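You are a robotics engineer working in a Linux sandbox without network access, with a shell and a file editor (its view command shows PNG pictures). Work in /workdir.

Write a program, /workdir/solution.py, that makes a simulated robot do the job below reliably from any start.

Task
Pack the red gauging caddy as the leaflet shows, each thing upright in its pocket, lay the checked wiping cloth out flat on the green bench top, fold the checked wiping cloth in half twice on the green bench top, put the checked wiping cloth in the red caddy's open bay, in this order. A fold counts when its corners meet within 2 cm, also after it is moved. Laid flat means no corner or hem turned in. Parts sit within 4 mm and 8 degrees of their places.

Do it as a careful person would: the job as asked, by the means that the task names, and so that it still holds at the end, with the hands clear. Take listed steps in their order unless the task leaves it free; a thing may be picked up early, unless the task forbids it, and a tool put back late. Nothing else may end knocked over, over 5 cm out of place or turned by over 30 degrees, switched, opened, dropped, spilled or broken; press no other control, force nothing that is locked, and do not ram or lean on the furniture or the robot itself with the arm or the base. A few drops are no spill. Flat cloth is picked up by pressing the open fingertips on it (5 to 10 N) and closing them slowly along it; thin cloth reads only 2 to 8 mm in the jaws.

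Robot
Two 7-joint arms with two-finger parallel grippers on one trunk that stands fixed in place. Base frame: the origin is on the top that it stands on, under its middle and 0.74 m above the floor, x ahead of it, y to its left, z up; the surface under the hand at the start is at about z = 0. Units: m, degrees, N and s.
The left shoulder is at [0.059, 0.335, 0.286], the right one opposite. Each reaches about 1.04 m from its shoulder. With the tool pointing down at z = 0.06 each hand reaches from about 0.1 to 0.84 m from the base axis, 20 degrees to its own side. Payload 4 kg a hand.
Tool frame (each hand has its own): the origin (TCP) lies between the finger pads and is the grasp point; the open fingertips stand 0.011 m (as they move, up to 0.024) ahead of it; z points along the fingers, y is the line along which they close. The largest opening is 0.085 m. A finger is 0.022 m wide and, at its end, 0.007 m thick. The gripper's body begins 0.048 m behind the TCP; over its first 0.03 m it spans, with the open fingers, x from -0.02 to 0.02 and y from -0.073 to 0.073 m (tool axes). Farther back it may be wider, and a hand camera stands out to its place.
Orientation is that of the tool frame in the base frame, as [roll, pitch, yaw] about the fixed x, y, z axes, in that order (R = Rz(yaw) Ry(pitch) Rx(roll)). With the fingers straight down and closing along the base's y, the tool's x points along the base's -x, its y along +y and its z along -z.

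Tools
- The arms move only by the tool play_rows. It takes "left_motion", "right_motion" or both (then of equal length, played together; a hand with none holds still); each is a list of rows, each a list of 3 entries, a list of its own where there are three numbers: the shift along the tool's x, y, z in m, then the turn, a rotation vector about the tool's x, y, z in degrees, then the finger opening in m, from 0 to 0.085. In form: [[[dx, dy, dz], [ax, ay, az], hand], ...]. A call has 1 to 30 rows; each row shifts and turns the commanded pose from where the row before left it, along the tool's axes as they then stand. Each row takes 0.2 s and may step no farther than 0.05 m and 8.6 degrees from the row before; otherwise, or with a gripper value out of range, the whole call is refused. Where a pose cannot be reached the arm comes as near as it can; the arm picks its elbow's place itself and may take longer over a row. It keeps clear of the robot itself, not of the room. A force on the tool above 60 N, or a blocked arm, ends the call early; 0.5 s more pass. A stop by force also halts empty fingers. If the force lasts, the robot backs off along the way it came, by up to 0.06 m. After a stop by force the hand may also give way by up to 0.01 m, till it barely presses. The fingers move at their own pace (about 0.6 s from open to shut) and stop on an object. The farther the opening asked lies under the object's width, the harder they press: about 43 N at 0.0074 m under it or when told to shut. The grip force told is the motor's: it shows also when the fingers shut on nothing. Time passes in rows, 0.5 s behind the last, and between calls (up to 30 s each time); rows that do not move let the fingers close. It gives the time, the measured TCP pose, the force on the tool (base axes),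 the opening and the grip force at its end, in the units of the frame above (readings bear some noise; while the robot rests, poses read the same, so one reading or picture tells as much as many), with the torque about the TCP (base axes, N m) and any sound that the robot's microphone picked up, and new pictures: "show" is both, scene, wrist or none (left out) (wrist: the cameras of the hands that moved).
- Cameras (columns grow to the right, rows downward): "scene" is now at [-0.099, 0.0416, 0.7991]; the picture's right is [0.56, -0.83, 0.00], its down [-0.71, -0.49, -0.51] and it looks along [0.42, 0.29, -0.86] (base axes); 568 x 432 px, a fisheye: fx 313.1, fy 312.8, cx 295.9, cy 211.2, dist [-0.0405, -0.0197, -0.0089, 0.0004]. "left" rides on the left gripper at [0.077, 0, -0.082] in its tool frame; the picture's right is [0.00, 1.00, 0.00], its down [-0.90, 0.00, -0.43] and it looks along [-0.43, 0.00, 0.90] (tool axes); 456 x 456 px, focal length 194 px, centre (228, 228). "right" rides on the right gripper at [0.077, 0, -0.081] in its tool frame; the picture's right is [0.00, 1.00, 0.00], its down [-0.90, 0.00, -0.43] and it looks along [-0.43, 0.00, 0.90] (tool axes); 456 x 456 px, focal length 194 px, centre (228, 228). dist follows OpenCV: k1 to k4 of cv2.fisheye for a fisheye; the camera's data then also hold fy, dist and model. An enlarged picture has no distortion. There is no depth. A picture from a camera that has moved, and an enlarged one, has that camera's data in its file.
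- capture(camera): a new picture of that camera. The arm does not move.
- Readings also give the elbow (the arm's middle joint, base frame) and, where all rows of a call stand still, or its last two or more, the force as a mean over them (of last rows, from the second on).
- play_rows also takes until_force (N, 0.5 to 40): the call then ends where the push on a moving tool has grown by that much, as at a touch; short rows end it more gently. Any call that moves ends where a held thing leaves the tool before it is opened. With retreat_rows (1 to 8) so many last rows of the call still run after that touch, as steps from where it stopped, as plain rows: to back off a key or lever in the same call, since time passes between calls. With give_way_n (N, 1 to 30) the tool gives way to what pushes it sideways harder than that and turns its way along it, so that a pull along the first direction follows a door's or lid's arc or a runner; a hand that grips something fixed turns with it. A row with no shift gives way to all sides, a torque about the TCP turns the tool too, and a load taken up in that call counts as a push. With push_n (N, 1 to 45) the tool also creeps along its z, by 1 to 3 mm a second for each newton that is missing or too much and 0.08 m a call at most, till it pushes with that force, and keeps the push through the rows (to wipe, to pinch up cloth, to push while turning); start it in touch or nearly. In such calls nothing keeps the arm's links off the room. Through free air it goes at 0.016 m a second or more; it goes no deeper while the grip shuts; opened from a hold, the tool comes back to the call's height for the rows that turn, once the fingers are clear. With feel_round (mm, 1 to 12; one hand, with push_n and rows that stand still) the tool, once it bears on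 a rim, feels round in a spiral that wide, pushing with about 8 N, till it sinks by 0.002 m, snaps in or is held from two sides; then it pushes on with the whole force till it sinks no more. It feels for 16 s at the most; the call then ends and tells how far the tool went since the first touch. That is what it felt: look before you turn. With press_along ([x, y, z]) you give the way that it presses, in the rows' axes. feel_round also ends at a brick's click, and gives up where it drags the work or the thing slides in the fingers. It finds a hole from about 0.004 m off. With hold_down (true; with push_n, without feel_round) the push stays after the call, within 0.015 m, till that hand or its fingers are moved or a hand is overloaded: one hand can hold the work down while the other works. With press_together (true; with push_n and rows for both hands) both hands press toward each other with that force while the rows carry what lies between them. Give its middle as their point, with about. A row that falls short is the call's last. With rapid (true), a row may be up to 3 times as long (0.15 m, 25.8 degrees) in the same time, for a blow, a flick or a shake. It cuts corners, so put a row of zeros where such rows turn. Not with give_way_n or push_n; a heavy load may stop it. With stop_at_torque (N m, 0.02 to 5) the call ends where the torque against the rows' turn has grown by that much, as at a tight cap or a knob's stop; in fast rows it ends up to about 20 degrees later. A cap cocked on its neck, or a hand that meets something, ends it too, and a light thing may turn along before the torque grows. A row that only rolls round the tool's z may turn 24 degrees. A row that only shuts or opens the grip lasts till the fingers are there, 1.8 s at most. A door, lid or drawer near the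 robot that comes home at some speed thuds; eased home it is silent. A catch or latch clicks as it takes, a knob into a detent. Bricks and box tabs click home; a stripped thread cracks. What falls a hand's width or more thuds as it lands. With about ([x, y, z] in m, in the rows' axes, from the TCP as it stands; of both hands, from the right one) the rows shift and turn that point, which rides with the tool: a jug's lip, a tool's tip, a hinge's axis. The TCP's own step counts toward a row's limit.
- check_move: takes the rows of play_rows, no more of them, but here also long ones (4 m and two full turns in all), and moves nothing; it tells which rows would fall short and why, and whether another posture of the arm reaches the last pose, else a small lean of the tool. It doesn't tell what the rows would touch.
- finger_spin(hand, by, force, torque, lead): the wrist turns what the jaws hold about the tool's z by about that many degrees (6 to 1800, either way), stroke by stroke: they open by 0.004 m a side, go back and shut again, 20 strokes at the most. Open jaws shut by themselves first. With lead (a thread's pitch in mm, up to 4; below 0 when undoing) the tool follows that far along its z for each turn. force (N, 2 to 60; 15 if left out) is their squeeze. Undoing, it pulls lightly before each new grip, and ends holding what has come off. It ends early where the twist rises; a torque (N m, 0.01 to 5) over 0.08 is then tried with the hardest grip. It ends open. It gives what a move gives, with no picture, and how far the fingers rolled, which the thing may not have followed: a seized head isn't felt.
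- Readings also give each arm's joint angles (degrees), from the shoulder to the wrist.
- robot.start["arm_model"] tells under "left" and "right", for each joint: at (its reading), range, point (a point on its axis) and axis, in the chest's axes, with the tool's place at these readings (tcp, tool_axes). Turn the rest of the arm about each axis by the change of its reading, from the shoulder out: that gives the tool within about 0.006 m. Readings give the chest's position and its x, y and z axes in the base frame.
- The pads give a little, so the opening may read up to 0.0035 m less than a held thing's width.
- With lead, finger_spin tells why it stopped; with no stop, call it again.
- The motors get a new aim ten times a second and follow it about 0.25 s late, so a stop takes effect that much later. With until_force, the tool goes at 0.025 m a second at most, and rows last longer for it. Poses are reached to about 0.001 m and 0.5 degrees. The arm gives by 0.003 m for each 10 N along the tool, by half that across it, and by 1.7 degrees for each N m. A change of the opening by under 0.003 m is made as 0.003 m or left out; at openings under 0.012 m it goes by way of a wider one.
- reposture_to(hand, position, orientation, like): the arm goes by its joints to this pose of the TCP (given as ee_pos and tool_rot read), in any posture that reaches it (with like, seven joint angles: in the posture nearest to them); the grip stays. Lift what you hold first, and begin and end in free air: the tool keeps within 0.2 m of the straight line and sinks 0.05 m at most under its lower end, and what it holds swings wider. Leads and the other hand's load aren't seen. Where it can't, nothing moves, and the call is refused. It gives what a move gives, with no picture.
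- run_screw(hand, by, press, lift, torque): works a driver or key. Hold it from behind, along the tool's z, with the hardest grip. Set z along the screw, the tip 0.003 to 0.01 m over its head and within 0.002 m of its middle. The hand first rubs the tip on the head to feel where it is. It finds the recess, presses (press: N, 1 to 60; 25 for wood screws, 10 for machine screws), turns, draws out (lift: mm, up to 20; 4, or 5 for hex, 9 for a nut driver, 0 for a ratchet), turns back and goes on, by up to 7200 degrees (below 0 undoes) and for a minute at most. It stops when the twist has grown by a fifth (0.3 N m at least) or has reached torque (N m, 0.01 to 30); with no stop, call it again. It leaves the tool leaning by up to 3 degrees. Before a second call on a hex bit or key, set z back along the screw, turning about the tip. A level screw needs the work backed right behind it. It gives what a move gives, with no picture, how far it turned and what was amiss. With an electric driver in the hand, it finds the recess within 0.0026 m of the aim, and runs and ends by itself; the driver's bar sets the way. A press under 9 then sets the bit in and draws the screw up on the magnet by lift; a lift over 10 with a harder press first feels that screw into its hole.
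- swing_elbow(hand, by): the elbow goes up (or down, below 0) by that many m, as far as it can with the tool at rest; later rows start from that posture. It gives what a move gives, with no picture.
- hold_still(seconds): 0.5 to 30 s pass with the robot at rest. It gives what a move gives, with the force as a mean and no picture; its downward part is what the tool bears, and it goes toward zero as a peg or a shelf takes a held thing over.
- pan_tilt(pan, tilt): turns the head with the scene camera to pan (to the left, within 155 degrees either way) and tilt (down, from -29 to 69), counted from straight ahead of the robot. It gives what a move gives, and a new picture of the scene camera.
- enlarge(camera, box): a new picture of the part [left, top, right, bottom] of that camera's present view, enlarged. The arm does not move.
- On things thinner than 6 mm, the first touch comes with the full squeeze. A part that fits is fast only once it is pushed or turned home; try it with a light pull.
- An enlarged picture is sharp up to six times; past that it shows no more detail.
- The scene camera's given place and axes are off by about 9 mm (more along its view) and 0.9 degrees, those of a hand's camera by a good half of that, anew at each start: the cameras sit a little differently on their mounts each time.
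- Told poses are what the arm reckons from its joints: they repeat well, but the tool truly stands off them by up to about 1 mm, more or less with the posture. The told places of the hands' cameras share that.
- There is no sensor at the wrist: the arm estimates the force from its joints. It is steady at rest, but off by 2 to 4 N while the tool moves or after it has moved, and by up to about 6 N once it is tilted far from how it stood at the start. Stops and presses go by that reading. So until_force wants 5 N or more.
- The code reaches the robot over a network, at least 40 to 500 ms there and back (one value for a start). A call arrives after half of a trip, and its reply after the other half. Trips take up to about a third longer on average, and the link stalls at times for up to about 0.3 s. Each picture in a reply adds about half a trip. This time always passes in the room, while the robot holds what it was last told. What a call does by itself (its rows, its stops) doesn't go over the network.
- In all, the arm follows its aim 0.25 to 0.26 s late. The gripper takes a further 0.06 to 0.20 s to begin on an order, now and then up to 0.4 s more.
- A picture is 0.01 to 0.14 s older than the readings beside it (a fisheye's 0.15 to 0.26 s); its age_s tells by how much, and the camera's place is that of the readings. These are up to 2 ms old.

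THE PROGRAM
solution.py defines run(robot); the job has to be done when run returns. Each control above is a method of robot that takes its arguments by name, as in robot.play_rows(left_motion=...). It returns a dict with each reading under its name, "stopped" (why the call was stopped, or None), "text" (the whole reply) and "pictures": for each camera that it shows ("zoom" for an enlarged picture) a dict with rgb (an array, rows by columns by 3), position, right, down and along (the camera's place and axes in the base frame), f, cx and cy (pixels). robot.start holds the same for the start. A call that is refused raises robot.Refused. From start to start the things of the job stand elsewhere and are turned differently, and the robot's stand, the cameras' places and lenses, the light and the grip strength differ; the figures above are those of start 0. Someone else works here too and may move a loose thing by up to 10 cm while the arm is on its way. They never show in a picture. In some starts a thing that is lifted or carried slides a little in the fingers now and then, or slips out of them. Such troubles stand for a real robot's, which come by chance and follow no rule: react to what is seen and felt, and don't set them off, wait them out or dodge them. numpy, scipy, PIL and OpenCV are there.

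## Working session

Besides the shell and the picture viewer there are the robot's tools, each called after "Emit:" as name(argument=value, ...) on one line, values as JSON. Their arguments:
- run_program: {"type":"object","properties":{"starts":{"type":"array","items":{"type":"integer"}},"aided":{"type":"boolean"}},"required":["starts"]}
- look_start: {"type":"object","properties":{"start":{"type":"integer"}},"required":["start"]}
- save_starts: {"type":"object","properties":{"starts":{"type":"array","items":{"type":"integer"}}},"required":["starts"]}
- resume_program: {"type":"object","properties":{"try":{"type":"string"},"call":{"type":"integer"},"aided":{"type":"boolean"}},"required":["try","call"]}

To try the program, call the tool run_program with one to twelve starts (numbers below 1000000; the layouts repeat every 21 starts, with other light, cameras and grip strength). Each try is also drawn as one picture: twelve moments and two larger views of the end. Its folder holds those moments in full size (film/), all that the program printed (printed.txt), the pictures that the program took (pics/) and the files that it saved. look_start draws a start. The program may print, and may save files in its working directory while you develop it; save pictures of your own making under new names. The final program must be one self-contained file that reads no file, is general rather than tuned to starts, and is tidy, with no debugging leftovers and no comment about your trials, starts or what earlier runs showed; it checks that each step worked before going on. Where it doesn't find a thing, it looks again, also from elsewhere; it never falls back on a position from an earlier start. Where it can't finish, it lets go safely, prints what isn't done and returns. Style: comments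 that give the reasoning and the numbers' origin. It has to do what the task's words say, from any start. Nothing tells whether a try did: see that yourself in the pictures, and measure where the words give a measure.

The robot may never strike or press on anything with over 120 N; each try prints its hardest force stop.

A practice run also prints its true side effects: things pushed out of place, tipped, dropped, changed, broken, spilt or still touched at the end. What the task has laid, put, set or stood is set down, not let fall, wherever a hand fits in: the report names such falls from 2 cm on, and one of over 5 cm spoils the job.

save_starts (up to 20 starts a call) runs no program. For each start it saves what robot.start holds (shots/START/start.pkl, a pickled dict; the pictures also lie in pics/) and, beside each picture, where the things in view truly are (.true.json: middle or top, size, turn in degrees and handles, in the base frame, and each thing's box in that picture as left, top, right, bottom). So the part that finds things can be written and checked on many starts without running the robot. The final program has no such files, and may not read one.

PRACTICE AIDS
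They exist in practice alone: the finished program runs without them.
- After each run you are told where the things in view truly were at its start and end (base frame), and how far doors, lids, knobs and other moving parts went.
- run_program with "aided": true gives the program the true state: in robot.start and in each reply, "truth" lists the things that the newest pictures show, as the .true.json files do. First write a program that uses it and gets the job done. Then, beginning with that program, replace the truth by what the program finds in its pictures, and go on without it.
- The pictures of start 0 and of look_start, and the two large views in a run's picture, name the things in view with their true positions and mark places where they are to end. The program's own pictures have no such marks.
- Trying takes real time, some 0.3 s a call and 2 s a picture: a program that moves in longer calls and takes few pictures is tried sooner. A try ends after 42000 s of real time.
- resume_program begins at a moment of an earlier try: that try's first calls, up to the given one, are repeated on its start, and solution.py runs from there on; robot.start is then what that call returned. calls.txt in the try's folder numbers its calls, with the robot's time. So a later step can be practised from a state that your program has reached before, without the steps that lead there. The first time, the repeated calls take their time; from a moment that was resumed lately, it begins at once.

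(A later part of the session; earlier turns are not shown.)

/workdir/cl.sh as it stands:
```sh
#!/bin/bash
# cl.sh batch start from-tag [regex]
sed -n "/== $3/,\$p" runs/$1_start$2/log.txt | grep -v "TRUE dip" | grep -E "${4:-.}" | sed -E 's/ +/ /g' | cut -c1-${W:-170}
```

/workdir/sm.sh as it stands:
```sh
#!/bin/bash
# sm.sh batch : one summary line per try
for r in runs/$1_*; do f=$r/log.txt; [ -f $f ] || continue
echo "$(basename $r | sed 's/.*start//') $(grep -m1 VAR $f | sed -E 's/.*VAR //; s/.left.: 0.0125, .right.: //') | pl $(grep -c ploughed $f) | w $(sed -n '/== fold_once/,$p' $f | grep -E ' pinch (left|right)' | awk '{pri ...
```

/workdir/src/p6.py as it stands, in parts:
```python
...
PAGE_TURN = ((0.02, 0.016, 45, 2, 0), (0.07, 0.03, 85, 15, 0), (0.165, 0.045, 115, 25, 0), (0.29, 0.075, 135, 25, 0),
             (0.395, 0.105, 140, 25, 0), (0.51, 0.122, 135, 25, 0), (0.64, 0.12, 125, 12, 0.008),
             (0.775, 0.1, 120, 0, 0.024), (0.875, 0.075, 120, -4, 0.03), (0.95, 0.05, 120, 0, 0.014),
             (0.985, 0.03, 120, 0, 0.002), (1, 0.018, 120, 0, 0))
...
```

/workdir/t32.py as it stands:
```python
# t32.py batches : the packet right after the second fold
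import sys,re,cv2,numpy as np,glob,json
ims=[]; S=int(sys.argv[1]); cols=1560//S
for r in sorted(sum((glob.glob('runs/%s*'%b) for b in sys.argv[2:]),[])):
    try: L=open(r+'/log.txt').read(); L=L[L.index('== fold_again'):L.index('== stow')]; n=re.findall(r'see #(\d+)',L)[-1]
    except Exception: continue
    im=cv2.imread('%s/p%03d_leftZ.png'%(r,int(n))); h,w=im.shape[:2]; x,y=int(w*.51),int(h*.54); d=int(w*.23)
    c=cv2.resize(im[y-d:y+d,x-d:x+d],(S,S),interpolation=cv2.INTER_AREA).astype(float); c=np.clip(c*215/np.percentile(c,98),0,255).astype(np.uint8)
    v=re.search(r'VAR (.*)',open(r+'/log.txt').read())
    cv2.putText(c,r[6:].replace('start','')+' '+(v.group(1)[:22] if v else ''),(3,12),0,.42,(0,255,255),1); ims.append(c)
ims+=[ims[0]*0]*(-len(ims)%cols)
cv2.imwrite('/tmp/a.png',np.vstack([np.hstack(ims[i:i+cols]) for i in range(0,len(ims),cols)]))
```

Emit:
run_program(starts=[127,128,130,131,132,133,134,135,136,137,138,139], aided=true)

```text
start 127: the program ran to its end; ended at 280 s after 156 calls; force stops 0; side effects: none; picture: runs/044_start127/film.png
truly, at the start (base frame, m): dip bottle middle [0.311, 0.118, 0.048], turned -59.0 degrees; dip bottle middle [0.179, -0.044, 0.048], turned -111.0 degrees; dip tape middle [0.153, 0.183, 0.032], turned 154.0 degrees; water paste tub middle [0.243, 0.081, 0.026], turned 42.0 degrees; fuel paste tub middle [0.04, 0.237, 0.029], turned -153.0 degrees; dip weight middle [0.225, 0.148, 0.044], turned -175.0 degrees; safety torch middle [0.179, 0.099, 0.048], turned 155.0 degrees; cased thermometer middle [0.117, -0.018, 0.072], turned -135.0 degrees; checked wiping cloth middle [0.512, 0.63, 0.004], its own corners [[0.464, 0.663, 0.002], [0.312, 0.537, 0.014], [0.604, 0.635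, 0.002], [0.711, 0.711, 0.001]], 69% lying open; green bench top top [0.403, 0.304, 0.0], turned -135.0 degrees; red caddy's open bay top [0.218, 0.425, 0.004], turned -135.0 degrees; leaflet middle [0.533, 0.13, 0.133], turned -134.0 degrees; gauging caddy middle [0.269, 0.375, 0.019], turned -135.0 degrees
truly, at the end (base frame, m): dip bottle middle [0.311, 0.118, 0.048], turned -59.0 degrees; dip bottle middle [0.179, -0.044, 0.048], turned -111.0 degrees; dip tape middle [0.153, 0.183, 0.032], turned 154.0 degrees; water paste tub middle [0.243, 0.081, 0.026], turned 42.0 degrees; fuel paste tub middle [0.04, 0.237, 0.029], turned -153.0 degrees; dip weight middle [0.225, 0.148, 0.044], turned -175.0 degrees; safety torch middle [0.179, 0.099, 0.048], turned 155.0 degrees; cased thermometer middle [0.117, -0.018, 0.072], turned -135.0 degrees; checked wiping cloth middle [0.217, 0.427, 0.011], its own corners [[0.324, 0.422, 0.005], [0.31, 0.448, 0.008], [0.328, 0.43, 0.005], [0.246, 0.445, 0.013]], 27% lying open; green bench top top [0.403, 0.304, 0.0], turned -135.0 degrees; red caddy's open bay top [0.218, 0.425, 0.004], turned -135.0 degrees

start 128: the program ran to its end; ended at 298 s after 157 calls; force stops 0; side effects: none; picture: runs/044_start128/film.png
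truly, at the start (base frame, m): dip bottle middle [0.305, 0.135, 0.048], turned -130.0 degrees; dip bottle middle [0.101, 0.233, 0.048], turned -79.0 degrees; dip tape middle [0.121, 0.073, 0.032], turned 85.0 degrees; water paste tub middle [0.2, 0.139, 0.026], turned 61.0 degrees; fuel paste tub middle [0.194, 0.004, 0.029], turned -86.0 degrees; dip weight middle [0.23, 0.082, 0.044], turned 33.0 degrees; safety torch middle [0.261, -0.026, 0.048], turned 18.0 degrees; cased thermometer middle [0.117, -0.018, 0.072], turned -135.0 degrees; checked wiping cloth middle [0.519, 0.596, 0.004], its own corners [[0.47, 0.629, 0.002], [0.317, 0.506, 0.014], [0.61, 0.599, 0.002], [0.719, 0.673, 0.001]], 69% lying open; green bench top top [0.403, 0.304, 0.0], turned -135.0 degrees; red caddy's open bay top [0.218, 0.425, 0.004], turned -135.0 degrees; leaflet middle [0.489, 0.114, 0.133], turned -136.0 degrees; gauging caddy middle [0.269, 0.375, 0.019], turned -135.0 degrees
truly, at the end (base frame, m): dip bottle middle [0.305, 0.135, 0.048], turned -130.0 degrees; dip bottle middle [0.101, 0.233, 0.048], turned -79.0 degrees; dip tape middle [0.121, 0.073, 0.032], turned 85.0 degrees; water paste tub middle [0.2, 0.139, 0.026], turned 61.0 degrees; fuel paste tub middle [0.194, 0.004, 0.029], turned -86.0 degrees; dip weight middle [0.23, 0.082, 0.044], turned 33.0 degrees; safety torch middle [0.261, -0.026, 0.048], turned 18.0 degrees; cased thermometer middle [0.117, -0.018, 0.072], turned -135.0 degrees; checked wiping cloth middle [0.22, 0.426, 0.009], its own corners [[0.324, 0.425, 0.005], [0.321, 0.433, 0.01], [0.332, 0.429, 0.008], [0.328, 0.428, 0.007]], 27% lying open; green bench top top [0.403, 0.304, 0.0], turned -135.0 degrees; red caddy's open bay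 top [0.218, 0.425, 0.004], turned -135.0 degrees

start 130: the program ran to its end; ended at 288 s after 157 calls; force stops 0; side effects: none; picture: runs/044_start130/film.png
truly, at the start (base frame, m): dip bottle middle [0.115, 0.092, 0.048], turned 76.0 degrees; dip bottle middle [0.188, 0.162, 0.048], turned 27.0 degrees; dip tape middle [-0.004, 0.152, 0.032], turned -93.0 degrees; water paste tub middle [0.192, -0.087, 0.026], turned 45.0 degrees; fuel paste tub middle [0.182, 0.045, 0.029], turned -81.0 degrees; dip weight middle [0.28, 0.074, 0.044], turned 96.0 degrees; safety torch middle [0.115, 0.245, 0.048], turned 115.0 degrees; cased thermometer middle [0.117, -0.018, 0.072], turned -135.0 degrees; checked wiping cloth middle [0.536, 0.587, 0.004], its own corners [[0.489, 0.621, 0.002], [0.333, 0.5, 0.014], [0.628, 0.589, 0.002], [0.737, 0.661, 0.001]], 70% lying open; green bench top top [0.403, 0.304, 0.0], turned -135.0 degrees; red caddy's open bay top [0.218, 0.425, 0.004], turned -135.0 degrees; leaflet middle [0.549, 0.133, 0.133], turned -139.0 degrees; gauging caddy middle [0.269, 0.375, 0.019], turned -135.0 degrees
truly, at the end (base frame, m): dip bottle middle [0.115, 0.092, 0.048], turned 76.0 degrees; dip bottle middle [0.188, 0.162, 0.048], turned 27.0 degrees; dip tape middle [-0.004, 0.152, 0.032], turned -93.0 degrees; water paste tub middle [0.192, -0.087, 0.026], turned 45.0 degrees; fuel paste tub middle [0.182, 0.045, 0.029], turned -81.0 degrees; dip weight middle [0.28, 0.074, 0.044], turned 96.0 degrees; safety torch middle [0.115, 0.245, 0.048], turned 115.0 degrees; cased thermometer middle [0.117, -0.018, 0.072], turned -135.0 degrees; checked wiping cloth middle [0.22, 0.423, 0.009], its own corners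 [[0.325, 0.419, 0.005], [0.321, 0.432, 0.009], [0.332, 0.426, 0.006], [0.327, 0.428, 0.005]], 26% lying open; green bench top top [0.403, 0.304, 0.0], turned -135.0 degrees; red caddy's open bay top [0.218, 0.425, 0.004], turned -135.0 degrees

start 131: the program ran to its end; ended at 283 s after 153 calls; force stops 0; side effects: none; picture: runs/044_start131/film.png
truly, at the start (base frame, m): dip bottle middle [0.047, 0.226, 0.048], turned 64.0 degrees; dip bottle middle [0.147, 0.234, 0.048], turned -48.0 degrees; dip tape middle [0.094, 0.08, 0.032], turned 100.0 degrees; water paste tub middle [0.1, 0.177, 0.026], turned -28.0 degrees; fuel paste tub middle [0.273, 0.131, 0.029], turned 75.0 degrees; dip weight middle [0.194, 0.18, 0.044], turned -113.0 degrees; safety torch middle [0.227, 0.012, 0.048], turned -49.0 degrees; cased thermometer middle [0.117, -0.018, 0.072], turned -135.0 degrees; checked wiping cloth middle [0.508, 0.621, 0.004], its own corners [[0.455, 0.645, 0.002], [0.327, 0.494, 0.014], [0.597, 0.643, 0.002], [0.69, 0.735, 0.001]], 69% lying open; green bench top top [0.403, 0.304, 0.0], turned -135.0 degrees; red caddy's open bay top [0.218, 0.425, 0.004], turned -135.0 degrees; gauging caddy middle [0.269, 0.375, 0.019], turned -135.0 degrees; leaflet middle [0.581, 0.189, 0.133], turned -135.0 degrees
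truly, at the end (base frame, m): dip bottle middle [0.047, 0.226, 0.048], turned 64.0 degrees; dip bottle middle [0.147, 0.234, 0.048], turned -48.0 degrees; dip tape middle [0.094, 0.08, 0.032], turned 100.0 degrees; water paste tub middle [0.1, 0.177, 0.026], turned -28.0 degrees; fuel paste tub middle [0.273, 0.131, 0.029], turned 75.0 degrees; dip weight middle [0.194, 0.18, 0.044], turned -113.0 degrees; safety torch middle [0.227, 0.012, 0.048], turned -49.0 degrees; cased thermometer middle [0.117, -0.018, 0.072], turned -135.0 degrees; checked wiping cloth middle [0.219, 0.429, 0.009], its own corners [[0.321, 0.428, 0.005], [0.317, 0.433, 0.014], [0.331, 0.424, 0.007], [0.326, 0.432, 0.007]], 27% lying open; green bench top top [0.403, 0.304, 0.0], turned -135.0 degrees; red caddy's open bay top [0.218, 0.425, 0.004], turned -135.0 degrees

start 132: the program ran to its end; ended at 327 s after 157 calls; force stops 0; side effects: none; picture: runs/044_start132/film.png
truly, at the start (base frame, m): dip bottle middle [0.204, 0.124, 0.048], turned 69.0 degrees; dip bottle middle [0.159, 0.046, 0.048], turned 145.0 degrees; dip tape middle [0.285, 0.028, 0.032], turned -54.0 degrees; water paste tub middle [0.351, -0.095, 0.026], turned 108.0 degrees; fuel paste tub middle [0.225, 0.205, 0.029], turned 98.0 degrees; dip weight middle [0.275, 0.163, 0.044], turned 10.0 degrees; safety torch middle [0.1, 0.141, 0.048], turned 146.0 degrees; cased thermometer middle [0.117, -0.018, 0.072], turned -135.0 degrees; checked wiping cloth middle [0.489, 0.629, 0.004], its own corners [[0.452, 0.673, 0.002], [0.271, 0.594, 0.014], [0.578, 0.61, 0.002], [0.702, 0.651, 0.001]], 69% lying open; green bench top top [0.403, 0.304, 0.0], turned -135.0 degrees;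 red caddy's open bay top [0.218, 0.425, 0.004], turned -135.0 degrees; leaflet middle [0.533, 0.155, 0.133], turned -134.0 degrees; gauging caddy middle [0.269, 0.375, 0.019], turned -135.0 degrees
truly, at the end (base frame, m): dip bottle middle [0.204, 0.124, 0.048], turned 69.0 degrees; dip bottle middle [0.159, 0.046, 0.048], turned 145.0 degrees; dip tape middle [0.285, 0.028, 0.032], turned -54.0 degrees; water paste tub middle [0.351, -0.095, 0.026], turned 108.0 degrees; fuel paste tub middle [0.225, 0.205, 0.029], turned 98.0 degrees; dip weight middle [0.275, 0.163, 0.044], turned 10.0 degrees; safety torch middle [0.1, 0.141, 0.048], turned 146.0 degrees; cased thermometer middle [0.117, -0.018, 0.072], turned -135.0 degrees; checked wiping cloth middle [0.215, 0.437, 0.013], its own corners [[0.321, 0.428, 0.005], [0.318, 0.429, 0.01], [0.332, 0.424, 0.005], [0.249, 0.484, 0.013]], 26% lying open; green bench top top [0.403, 0.304, 0.0], turned -135.0 degrees; red caddy's open bay top [0.218, 0.425, 0.004], turned -135.0 degrees

start 133: the program ran to its end; ended at 288 s after 166 calls; force stops 0; side effects: none; picture: runs/044_start133/film.png
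truly, at the start (base frame, m): dip bottle middle [0.259, -0.035, 0.048], turned -109.0 degrees; dip bottle middle [0.255, 0.146, 0.048], turned -64.0 degrees; dip tape middle [0.148, 0.112, 0.032], turned 62.0 degrees; water paste tub middle [0.146, 0.254, 0.026], turned 67.0 degrees; fuel paste tub middle [0.168, -0.101, 0.029], turned 146.0 degrees; dip weight middle [0.194, 0.207, 0.044], turned -14.0 degrees; safety torch middle [0.089, 0.192, 0.048], turned 79.0 degrees; cased thermometer middle [0.117, -0.018, 0.072], turned -135.0 degrees; checked wiping cloth middle [0.55, 0.611, 0.004], its own corners [[0.509, 0.653, 0.002], [0.335, 0.559, 0.014], [0.64, 0.598, 0.002], [0.76, 0.651, 0.001]], 70% lying open; green bench top top [0.403, 0.304, 0.0], turned -135.0 degrees; red caddy's open bay top [0.218, 0.425, 0.004], turned -135.0 degrees; leaflet middle [0.484, 0.115, 0.133], turned -130.0 degrees; gauging caddy middle [0.269, 0.375, 0.019], turned -135.0 degrees
truly, at the end (base frame, m): dip bottle middle [0.259, -0.035, 0.048], turned -109.0 degrees; dip bottle middle [0.255, 0.146, 0.048], turned -64.0 degrees; dip tape middle [0.148, 0.112, 0.032], turned 62.0 degrees; water paste tub middle [0.146, 0.254, 0.026], turned 67.0 degrees; fuel paste tub middle [0.168, -0.101, 0.029], turned 146.0 degrees; dip weight middle [0.194, 0.207, 0.044], turned -14.0 degrees; safety torch middle [0.089, 0.192, 0.048], turned 79.0 degrees; cased thermometer middle [0.117, -0.018, 0.072], turned -135.0 degrees; checked wiping cloth middle [0.217, 0.423, 0.009], its own corners [[0.319, 0.426, 0.005], [0.317, 0.431, 0.012], [0.33, 0.428, 0.008], [0.326, 0.43, 0.006]], 27% lying open; green bench top top [0.403, 0.304, 0.0], turned -135.0 degrees; red caddy's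 open bay top [0.218, 0.425, 0.004], turned -135.0 degrees

start 134: the program ran to its end; ended at 265 s after 156 calls; force stops 0; side effects: none; picture: runs/044_start134/film.png
truly, at the start (base frame, m): dip bottle middle [0.221, -0.088, 0.048], turned 107.0 degrees; dip bottle middle [0.236, 0.177, 0.048], turned -45.0 degrees; dip tape middle [0.093, 0.098, 0.032], turned -76.0 degrees; water paste tub middle [0.053, 0.197, 0.026], turned 164.0 degrees; fuel paste tub middle [0.167, 0.083, 0.029], turned 156.0 degrees; dip weight middle [0.187, 0.143, 0.044], turned -135.0 degrees; safety torch middle [0.299, 0.118, 0.048], turned 141.0 degrees; cased thermometer middle [0.117, -0.018, 0.072], turned -135.0 degrees; checked wiping cloth middle [0.547, 0.611, 0.004], its own corners [[0.497, 0.641, 0.002], [0.351, 0.508, 0.014], [0.639, 0.62, 0.002], [0.742, 0.7, 0.001]], 70% lying open; green bench top top [0.403, 0.304, 0.0], turned -135.0 degrees; red caddy's open bay top [0.218, 0.425, 0.004], turned -135.0 degrees; leaflet middle [0.462, 0.079, 0.133], turned -138.0 degrees; gauging caddy middle [0.269, 0.375, 0.019], turned -135.0 degrees
truly, at the end (base frame, m): dip bottle middle [0.221, -0.088, 0.048], turned 107.0 degrees; dip bottle middle [0.236, 0.177, 0.048], turned -45.0 degrees; dip tape middle [0.093, 0.098, 0.032], turned -76.0 degrees; water paste tub middle [0.053, 0.197, 0.026], turned 164.0 degrees; fuel paste tub middle [0.167, 0.083, 0.029], turned 156.0 degrees; dip weight middle [0.187, 0.143, 0.044], turned -135.0 degrees; safety torch middle [0.299, 0.118, 0.048], turned 141.0 degrees; cased thermometer middle [0.117, -0.018, 0.072], turned -135.0 degrees; checked wiping cloth middle [0.218, 0.425,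 0.009], its own corners [[0.32, 0.425, 0.005], [0.32, 0.435, 0.011], [0.331, 0.432, 0.007], [0.324, 0.43, 0.007]], 27% lying open; green bench top top [0.403, 0.304, 0.0], turned -135.0 degrees; red caddy's open bay top [0.218, 0.425, 0.004], turned -135.0 degrees

start 135: the program ran to its end; ended at 307 s after 158 calls; force stops 0; side effects: none; picture: runs/044_start135/film.png
truly, at the start (base frame, m): dip bottle middle [0.007, 0.202, 0.048], turned -155.0 degrees; dip bottle middle [0.208, -0.056, 0.048], turned -107.0 degrees; dip tape middle [0.125, 0.231, 0.032], turned -72.0 degrees; water paste tub middle [0.319, 0.081, 0.026], turned 177.0 degrees; fuel paste tub middle [0.17, 0.057, 0.029], turned 134.0 degrees; dip weight middle [0.199, 0.149, 0.044], turned -12.0 degrees; safety torch middle [0.236, 0.208, 0.048], turned -141.0 degrees; cased thermometer middle [0.117, -0.018, 0.072], turned -135.0 degrees; checked wiping cloth middle [0.549, 0.588, 0.004], its own corners [[0.504, 0.626, 0.002], [0.34, 0.516, 0.014], [0.641, 0.584, 0.002], [0.755, 0.648, 0.001]], 69% lying open; green bench top top [0.403, 0.304, 0.0], turned -135.0 degrees; red caddy's open bay top [0.218, 0.425, 0.004], turned -135.0 degrees; gauging caddy middle [0.269, 0.375, 0.019], turned -135.0 degrees; leaflet middle [0.598, 0.18, 0.133], turned -131.0 degrees
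truly, at the end (base frame, m): dip bottle middle [0.007, 0.202, 0.048], turned -155.0 degrees; dip bottle middle [0.208, -0.056, 0.048], turned -107.0 degrees; dip tape middle [0.125, 0.231, 0.032], turned -72.0 degrees; water paste tub middle [0.319, 0.081, 0.026], turned 177.0 degrees; fuel paste tub middle [0.17, 0.057, 0.029], turned 134.0 degrees; dip weight middle [0.199, 0.149, 0.044], turned -12.0 degrees; safety torch middle [0.236, 0.208, 0.048], turned -141.0 degrees; cased thermometer middle [0.117, -0.018, 0.072], turned -135.0 degrees; checked wiping cloth middle [0.217, 0.426, 0.01], its own corners [[0.322, 0.419, 0.005], [0.32, 0.438, 0.01], [0.33, 0.429, 0.005], [0.319, 0.428, 0.006]], 26% lying open; green bench top top [0.403, 0.304, 0.0], turned -135.0 degrees; red caddy's open bay top [0.218, 0.425, 0.004], turned -135.0 degrees

start 136: the program ran to its end; ended at 348 s after 158 calls; force stops 0; side effects: none; picture: runs/044_start136/film.png
truly, at the start (base frame, m): dip bottle middle [0.269, 0.095, 0.048], turned -19.0 degrees; dip bottle middle [0.373, 0.004, 0.048], turned 37.0 degrees; dip tape middle [0.277, -0.058, 0.032], turned -68.0 degrees; water paste tub middle [0.203, -0.002, 0.026], turned -106.0 degrees; fuel paste tub middle [-0.005, 0.275, 0.029], turned -99.0 degrees; dip weight middle [0.139, 0.119, 0.044], turned -71.0 degrees; safety torch middle [0.228, 0.157, 0.048], turned -1.0 degrees; cased thermometer middle [0.117, -0.018, 0.072], turned -135.0 degrees; checked wiping cloth middle [0.543, 0.649, 0.004], its own corners [[0.5, 0.689, 0.002], [0.33, 0.588, 0.014], [0.634, 0.639, 0.002], [0.752, 0.697, 0.001]], 69% lying open; green bench top top [0.403, 0.304, 0.0], turned -135.0 degrees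; red caddy's open bay top [0.218, 0.425, 0.004], turned -135.0 degrees; leaflet middle [0.549, 0.217, 0.133], turned -139.0 degrees; gauging caddy middle [0.269, 0.375, 0.019], turned -135.0 degrees
truly, at the end (base frame, m): dip bottle middle [0.269, 0.095, 0.048], turned -19.0 degrees; dip bottle middle [0.373, 0.004, 0.048], turned 37.0 degrees; dip tape middle [0.277, -0.058, 0.032], turned -68.0 degrees; water paste tub middle [0.203, -0.002, 0.026], turned -106.0 degrees; fuel paste tub middle [-0.005, 0.275, 0.029], turned -99.0 degrees; dip weight middle [0.139, 0.119, 0.044], turned -71.0 degrees; safety torch middle [0.228, 0.157, 0.048], turned -1.0 degrees; cased thermometer middle [0.117, -0.018, 0.072], turned -135.0 degrees; checked wiping cloth middle [0.214, 0.422, 0.01], its own corners [[0.318, 0.423, 0.005], [0.313, 0.439, 0.012], [0.326, 0.435, 0.013], [0.32, 0.429, 0.008]], 28% lying open; green bench top top [0.403, 0.304, 0.0], turned -135.0 degrees; red caddy's open bay top [0.218, 0.425, 0.004], turned -135.0 degrees

start 137: the program ran to its end; ended at 280 s after 162 calls; force stops 0; side effects: none; picture: runs/044_start137/film.png
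truly, at the start (base frame, m): dip bottle middle [0.293, 0.136, 0.048], turned 113.0 degrees; dip bottle middle [0.033, 0.1, 0.048], turned -54.0 degrees; dip tape middle [0.269, 0.01, 0.032], turned 86.0 degrees; water paste tub middle [0.119, 0.221, 0.026], turned -74.0 degrees; fuel paste tub middle [0.194, 0.11, 0.029], turned 120.0 degrees; dip weight middle [0.218, 0.171, 0.044], turned 165.0 degrees; safety torch middle [0.227, -0.073, 0.048], turned 21.0 degrees; cased thermometer middle [0.117, -0.018, 0.072], turned -135.0 degrees; checked wiping cloth middle [0.553, 0.616, 0.004], its own corners [[0.509, 0.656, 0.002], [0.34, 0.555, 0.014], [0.644, 0.608, 0.002], [0.761, 0.666, 0.001]], 69% lying open; green bench top top [0.403, 0.304, 0.0], turned -135.0 degrees; red caddy's open bay top [0.218, 0.425, 0.004], turned -135.0 degrees; leaflet middle [0.563, 0.16, 0.133], turned -132.0 degrees; gauging caddy middle [0.269, 0.375, 0.019], turned -135.0 degrees
truly, at the end (base frame, m): dip bottle middle [0.293, 0.136, 0.048], turned 113.0 degrees; dip bottle middle [0.033, 0.1, 0.048], turned -54.0 degrees; dip tape middle [0.269, 0.01, 0.032], turned 86.0 degrees; water paste tub middle [0.119, 0.221, 0.026], turned -74.0 degrees; fuel paste tub middle [0.194, 0.11, 0.029], turned 120.0 degrees; dip weight middle [0.218, 0.171, 0.044], turned 165.0 degrees; safety torch middle [0.227, -0.073, 0.048], turned 21.0 degrees; cased thermometer middle [0.117, -0.018, 0.072], turned -135.0 degrees; checked wiping cloth middle [0.219, 0.425, 0.009], its own corners [[0.323, 0.426, 0.005], [0.319, 0.436, 0.012], [0.332, 0.43, 0.014], [0.325, 0.433, 0.007]], 27% lying open; green bench top top [0.403, 0.304, 0.0], turned -135.0 degrees; red caddy's open bay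 top [0.218, 0.425, 0.004], turned -135.0 degrees

start 138: the program ran to its end; ended at 319 s after 157 calls; force stops 0; side effects: none; picture: runs/044_start138/film.png
truly, at the start (base frame, m): dip bottle middle [0.404, -0.063, 0.048], turned 123.0 degrees; dip bottle middle [0.175, 0.047, 0.048], turned -69.0 degrees; dip tape middle [0.319, 0.089, 0.032], turned -109.0 degrees; water paste tub middle [0.264, -0.077, 0.026], turned 173.0 degrees; fuel paste tub middle [0.094, 0.24, 0.029], turned -76.0 degrees; dip weight middle [0.136, 0.152, 0.044], turned -63.0 degrees; safety torch middle [0.227, 0.179, 0.048], turned 124.0 degrees; cased thermometer middle [0.117, -0.018, 0.072], turned -135.0 degrees; checked wiping cloth middle [0.521, 0.656, 0.004], its own corners [[0.482, 0.7, 0.002], [0.303, 0.618, 0.014], [0.61, 0.639, 0.002], [0.733, 0.682, 0.001]], 69% lying open; green bench top top [0.403, 0.304, 0.0], turned -135.0 degrees; red caddy's open bay top [0.218, 0.425, 0.004], turned -135.0 degrees; leaflet middle [0.553, 0.225, 0.133], turned -133.0 degrees; gauging caddy middle [0.269, 0.375, 0.019], turned -135.0 degrees
truly, at the end (base frame, m): dip bottle middle [0.404, -0.063, 0.048], turned 123.0 degrees; dip bottle middle [0.175, 0.047, 0.048], turned -69.0 degrees; dip tape middle [0.319, 0.089, 0.032], turned -109.0 degrees; water paste tub middle [0.264, -0.077, 0.026], turned 173.0 degrees; fuel paste tub middle [0.094, 0.24, 0.029], turned -76.0 degrees; dip weight middle [0.136, 0.152, 0.044], turned -63.0 degrees; safety torch middle [0.227, 0.179, 0.048], turned 124.0 degrees; cased thermometer middle [0.117, -0.018, 0.072], turned -135.0 degrees; checked wiping cloth middle [0.218, 0.424, 0.01], its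 own corners [[0.321, 0.413, 0.005], [0.319, 0.431, 0.011], [0.331, 0.429, 0.011], [0.327, 0.418, 0.007]], 27% lying open; green bench top top [0.403, 0.304, 0.0], turned -135.0 degrees; red caddy's open bay top [0.218, 0.425, 0.004], turned -135.0 degrees

start 139: the program ran to its end; ended at 285 s after 157 calls; force stops 0; side effects: none; picture: runs/044_start139/film.png
truly, at the start (base frame, m): dip bottle middle [0.343, -0.045, 0.048], turned 13.0 degrees; dip bottle middle [0.17, 0.125, 0.048], turned 94.0 degrees; dip tape middle [0.158, 0.255, 0.032], turned 46.0 degrees; water paste tub middle [0.269, 0.145, 0.026], turned -164.0 degrees; fuel paste tub middle [0.109, 0.199, 0.029], turned -40.0 degrees; dip weight middle [0.272, 0.014, 0.044], turned -14.0 degrees; safety torch middle [0.233, 0.207, 0.048], turned -128.0 degrees; cased thermometer middle [0.117, -0.018, 0.072], turned -135.0 degrees; checked wiping cloth middle [0.525, 0.609, 0.004], its own corners [[0.493, 0.657, 0.002], [0.304, 0.601, 0.014], [0.611, 0.578, 0.002], [0.739, 0.605, 0.001]], 69% lying open; green bench top top [0.403, 0.304, 0.0], turned -135.0 degrees; leaflet middle [0.563, 0.187, 0.133], turned -125.0 degrees; gauging caddy middle [0.269, 0.375, 0.019], turned -135.0 degrees
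truly, at the end (base frame, m): dip bottle middle [0.343, -0.045, 0.048], turned 13.0 degrees; dip bottle middle [0.17, 0.125, 0.048], turned 94.0 degrees; dip tape middle [0.158, 0.255, 0.032], turned 46.0 degrees; water paste tub middle [0.269, 0.145, 0.026], turned -164.0 degrees; fuel paste tub middle [0.109, 0.199, 0.029], turned -40.0 degrees; dip weight middle [0.272, 0.014, 0.044], turned -14.0 degrees; safety torch middle [0.233, 0.207, 0.048], turned -128.0 degrees; cased thermometer middle [0.117, -0.018, 0.072], turned -135.0 degrees; checked wiping cloth middle [0.22, 0.426, 0.009], its own corners [[0.324, 0.428, 0.005], [0.32, 0.437, 0.011], [0.331, 0.43, 0.006], [0.326, 0.434, 0.005]], 26% lying open; green bench top top [0.403, 0.304, 0.0], turned -135.0 degrees; red caddy's open bay top [0.218, 0.425, 0.004], turned -135.0 degrees
```

```bash
cd /workdir; ./sm.sh 044; python t30.py 044; grep -h NEAR runs/044_*/log.txt | awk '{print $3,$4,$5}' | sort | uniq -c; python t32.py 260 044
```

```text
127 8 aside x 1.25 | pl 0 | w l4.0 r2.5 | M1 -2,-9 -1,-4 | 54 59 84 | stowed True 
128 9 aside x 0.7 | pl 0 | w l2.3 r4.6 | M1 -4,-7 -3,-7 | 13 12 12 | stowed True 
130 1 aside x 1 | pl 0 | w l3.6 r2.5 | M1 -2,-10 0,1 | 10 11 14 | stowed True 
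131 0 aside x 0.7 | pl 0 | w l2.9 r2.9 | M1 -6,-9 -0,-5 | 19 18 18 | stowed True 
132 11 aside x 1.25 | pl 0 | w l3.7 r4.7 | M1 -6,-8 -1,-8 | 50 50 | stowed True 
133 3 aside x 0.7 | pl 0 | w l2.8 r2.5 | M1 -6,-9 -2,-6 | 14 14 14 | stowed True 
134 5 aside x 1.25 | pl 0 | w l2.9 r2.3 | M1 -7,-7 -2,-6 | 15 17 13 | stowed True 
135 2 aside x 1.25 | pl 0 | w l2.5 r2.5 | M1 -3,-8 -9,5 | 15 15 20 | stowed True 
136 10 aside x 1 | pl 0 | w l3.6 r2.4 | M1 -6,-10 -2,-4 | 14 15 18 | stowed True 
137 4 aside x 1 | pl 0 | w l3.4 r2.3 | M1 -7,-8 -1,-4 | 15 13 14 | stowed True 
138 6 aside x 0.7 | pl 0 | w l3.4 r2.3 | M1 -6,-7 0,-6 | 16 19 20 | stowed True 
139 7 aside x 1 | pl 0 | w l4.0 r4.3 | M1 -4,-9 0,-4 | 12 11 14 | stowed True 
44_128 3 b -4  -1   7  -1 z 7  1  5  6 =13 | b -4  -2   6  -0 z 7  1  4  5 =12 | b  2  -6   4   2 z 5 10  8  7 =11
44_130 3 b -0  -2   6  -4 z 6  1  4  5 =10 | b  1  -3   5  -4 z 6  1  3  5 =11 | b  4  -8   4  -1 z 5  9  6  5 =14
44_131 3 b -8   1  10  -4 z 6  1  4  5 =18 | b -7   1  11  -5 z 6  1  4  5 =18 | b -1  -7   9  -0 z 5 14  7  7 =18
44_133 3 b -5  -2   7   0 z 9  1  4  5 =15 | b -4  -2   6   0 z 8  1  3  5 =14 | b -1  -6   6   1 z 5 12  8  6 =14
44_134 3 b -4  -2   6  -2 z 7  1  5  6 =16 | b -3  -1   6  -1 z 7  0  3  5 =18 | b  1  -6   4   0 z 5 11  7  7 =13
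44_135 3 b  0  -3   7  -5 z 7  1  7  6 =15 | b  2  -2   6  -5 z 6  1  7  6 =15 | b  6  -8   5  -2 z 5 10  5  6 =19
44_136 3 b  0  -4   4  -0 z 7  1  1  4 =14 | b  1  -5   3   0 z 6  0  0  3 =15 | b  5 -10   2   2 z 5 12 13  8 =18
44_137 3 b -2  -0   8  -6 z 7  1  2  5 =14 | b -2  -2   6  -4 z 7  0  1  4 =13 | b  2  -8   6  -1 z 5 12 14  7 =15
44_138 3 b -1  -3   3   2 z 8  1  1  6 =17 | b  0  -4   0   4 z 7 -1 -2  3 =19 | b  4 -10   0   5 z 5 11 11  7 =19
44_139 3 b -2  -2   8  -4 z 7  1  5  6 =11 | b -2  -2   6  -2 z 6  1  3  5 =11 | b  2  -7   6  -0 z 5 11  6  5 =14
edge-F2 a [-0.7  0.1  1.  -0.5] [0.5 0.4 0.5 0.5] b [ 1.  -0.3 -1.2  0.5] [0.5 0.5 0.8 1. ]
bay-edge a [-0.9  1.5 -0.5 -0.1] [0.8 0.9 0.3 1. ] b [ 4.  -5.5 -0.9  2.4] [0.8 1.1 0.7 1. ]
      1 left leaflet -1
      1 left leaflet -12
      1 left leaflet -17
      1 left leaflet -18
      2 left leaflet -3
      1 left leaflet 0
      1 left leaflet 1
      1 left leaflet 2
      1 left leaflet 4
      1 left leaflet 5
      7 right caddy 10
      5 right caddy 9
```

View /tmp/a.png

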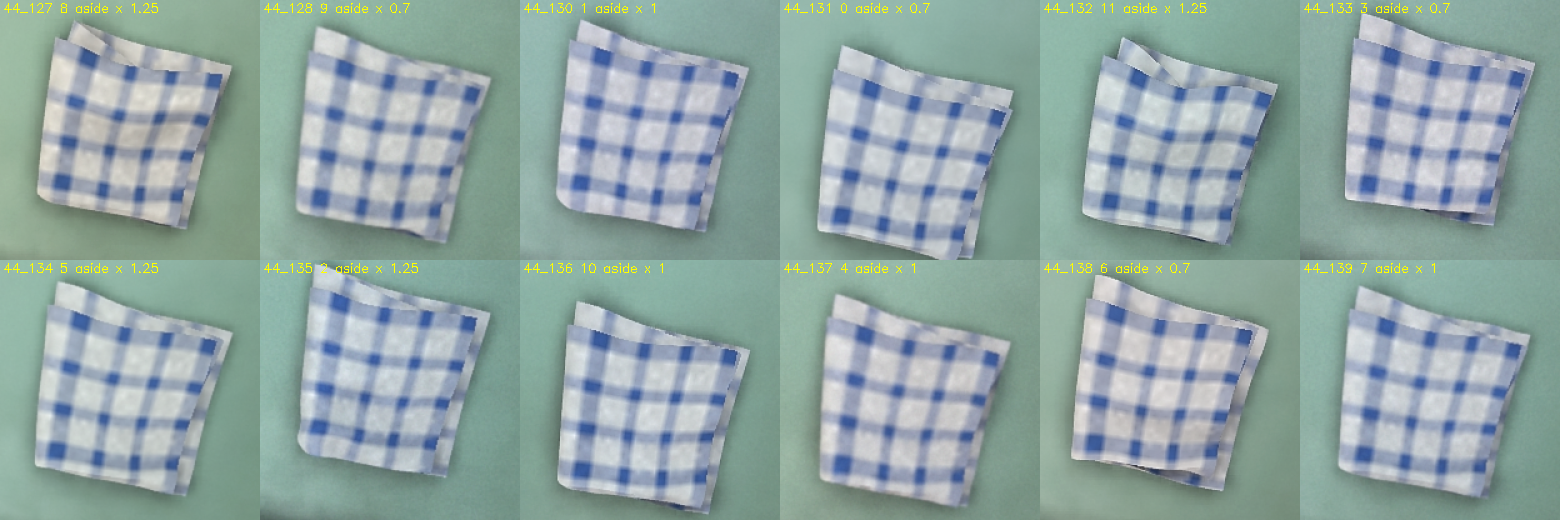

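```bash
cd /workdir
for s in 127 132; do W=190 ./cl.sh 044 $s fold_again 'CL |overhang|NEAR|rect|see '| head -14; done; grep -c "NEAR left leaflet" runs/044_*/log.txt | tr '\n' ' '; grep -n "def leaflet_gap" -A16 src/p3.py; grep -n "^LEAFLET" -B3 -A3 src/p*.py; sed -n 122,136p runs/044_start132/calls.txt
```

```text
192.8 rect 777,60,0 yaw 10.3 true in rect 163,-67 -152,-70 -155,-79 162,-71
207.5 see #126 area 0.48 mid 738,135,0 edge 284.6 byaw 45.3 edge err -0.7
207.5 CL seen PAIRS 2-1 -2,-9 3-0 1,-4 len 312 808,305,-6 810,-5,1 819,-7,12 811,306,3 open 0.51 top 0.017
207.5 rect 739,146,0 yaw 90.1 true in rect 160,-69 -151,-71 -153,-80 160,-72
217.2 overhang 766,289,2 w 2.5 True F [ 1.6 2.6 -0.4] tip 766,289,4
217.2 CL gripped PAIRS 2-1 -2,-9 3-0 -1,-4 len 313 808,307,1 810,-5,1 819,-7,12 811,306,5 open 0.51 top 0.017
231.8 see #136 area 0.26 mid 739,64,0 edge 284.5 byaw 45.3 edge err -0.7
231.8 CL seen SPREAD 54 (01 10 02 12 03 46 12 11 13 45 23 54) 811,-8,11 811,-11,1 820,-15,7 766,-9,4 open 0.26 top 0.028
231.8 rect 740,64,0 yaw 90.7 true in rect -73,-71 -76,-71 -80,-79 -74,-25
246.4 see #144 area 0.23 mid 710,216,0 edge 284.6 byaw 45.3 edge err -0.8
246.4 CL seen SPREAD 59 (01 8 02 12 03 49 12 13 13 49 23 59) 786,296,8 788,296,1 793,305,9 782,247,5 open 0.26 top 0.028
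246.4 rect 710,230,0 yaw 177.7 true in rect -73,-69 -76,-69 -81,-79 -72,-20
255.8 overhang 730,289,4 w 3.6 True F [1.5 3.5 0.1] tip 731,290,4
255.8 CL gripped SPREAD 65 (01 8 02 12 03 54 12 13 13 56 23 65) 786,296,8 788,298,1 793,305,10 777,243,5 open 0.26 top 0.028
223.3 rect 775,65,0 yaw 8.3 true in rect 165,-62 -149,-71 -155,-80 163,-70
240.6 see #126 area 0.48 mid 735,137,0 edge 287.4 byaw 45.1 edge err 0.0
240.6 CL seen PAIRS 2-1 -6,-8 3-0 -1,-8 len 312 803,309,-6 808,-1,1 817,-6,12 810,308,2 open 0.51 top 0.017
240.6 rect 736,148,0 yaw 89.9 true in rect 161,-66 -149,-72 -154,-81 160,-74
252.1 overhang 764,290,2 w 2.5 True F [ 2.8 -0.8 -3.5] tip 764,289,3
252.1 CL gripped PAIRS 2-1 -6,-8 3-0 -2,-7 len 312 803,309,4 808,-1,1 817,-6,12 810,308,7 open 0.51 top 0.017
267.6 see #136 area 0.26 mid 736,65,0 edge 287.4 byaw 45.1 edge err -0.0
267.6 CL seen SPREAD 50 (01 17 02 15 03 42 12 14 13 43 23 50) 806,-10,18 809,-7,1 817,-15,9 767,-16,5 open 0.26 top 0.029
267.6 rect 736,65,0 yaw 89.7 true in rect -75,-70 -72,-73 -80,-81 -81,-31
284.2 see #144 area 0.22 mid 709,217,0 edge 287.4 byaw 45.1 edge err -0.0
284.2 CL seen SPREAD 50 (01 9 02 14 03 38 12 13 13 43 23 50) 788,294,7 786,299,0 794,306,6 791,257,4 open 0.26 top 0.029
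284.2 rect 709,231,0 yaw 177.9 true in rect -76,-66 -74,-71 -82,-78 -81,-29
295.6 overhang 729,290,4 w 3.1 True F [ 1.4 -2.5 -5.2] tip 730,290,3
295.6 CL gripped SPREAD 51 (01 8 02 9 03 43 12 13 13 44 23 51) 788,298,9 786,299,1 793,305,9 790,255,4 open 0.26 top 0.029
runs/044_start127/log.txt:0 runs/044_start128/log.txt:0 runs/044_start130/log.txt:0 runs/044_start131/log.txt:0 runs/044_start132/log.txt:0 runs/044_start133/log.txt:0 runs/044_start134/log.txt:0 runs/044_start135/log.txt:0 runs/044_start136/log.txt:3 runs/044_start137/log.txt:0 runs/044_start138/log.txt:5 runs/044_start139/log.txt:3 76:    def leaflet_gap(self, points):
77-        x, y, z = np.moveaxis(self.leaflet.local(points), -1, 0)
78-        (front, _), (ridge, top), (back, _) = LEAFLET_SIDE
79-        normal = unit([top, front - ridge])
80-        side = np.max([(y - front) * normal[0] + z * normal[1], back - y, z - top], 0)
81-        return outside(abs(x) - LEAFLET_HALF, side)
82-
83-    def gaps(self, points, but=None, caddy=True):
84-        """Each point's distance to the nearest thing other than `but`."""
85-        origin = Place(np.zeros(3))
86-        gaps = [points[..., 2], points @ self.bench.v - self.bench.wall, self.leaflet_gap(points),
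87-                cylinder_gap(points, origin.at, *POLE_FOOT), box_gap(points, origin, *POLE_BRACKET),
88-                cylinder_gap(points, POLE_AXIS, 0.03, 0.8)]
89-        gaps += [cylinder_gap(points, flat(SHOULDER[hand]), 0.052, 0.35) for hand in HANDS]
90-        gaps += [thing.gap(points) for thing in self.things if thing is not but]
91-        if caddy:
92-            gaps.append(box_gap(points, self.caddy, CADDY_SIZE[0] / 2, CADDY_SIZE[1] / 2, CADDY_SIZE[2]))
src/p2.py-104-           (TORCH, (-0.070, -0.058), 0.0274), (THERMOMETER, (-0.031, -0.098), 0.0144)]
src/p2.py-105-SLOT_LENGTH = 0.0607
src/p2.py-106-# The leaflet is an A3 sheet on an easel; it faces its own +y and leans back.
src/p2.py:107:LEAFLET_HALF, LEAFLET_SIDE = 0.21, ((0.0965, 0.0), (-0.0375, 0.265), (-0.0965, 0.0))
src/p2.py:108:LEAFLET = np.array([[x, y, z] for x in (-LEAFLET_HALF, LEAFLET_HALF) for y, z in LEAFLET_SIDE])
src/p2.py-109-
src/p2.py-110-
src/p2.py-111-@dataclass
122 236.8 s play_rows
123 238.1 s play_rows
124 240.6 s play_rows
125 241.0 s capture
126 241.6 s enlarge
127 246.2 s play_rows
128 248.2 s play_rows
129 249.5 s play_rows
130 252.1 s play_rows
131 259.1 s play_rows
132 261.8 s play_rows
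133 264.9 s play_rows
134 267.6 s play_rows
135 268.0 s capture
136 268.6 s enlarge
```

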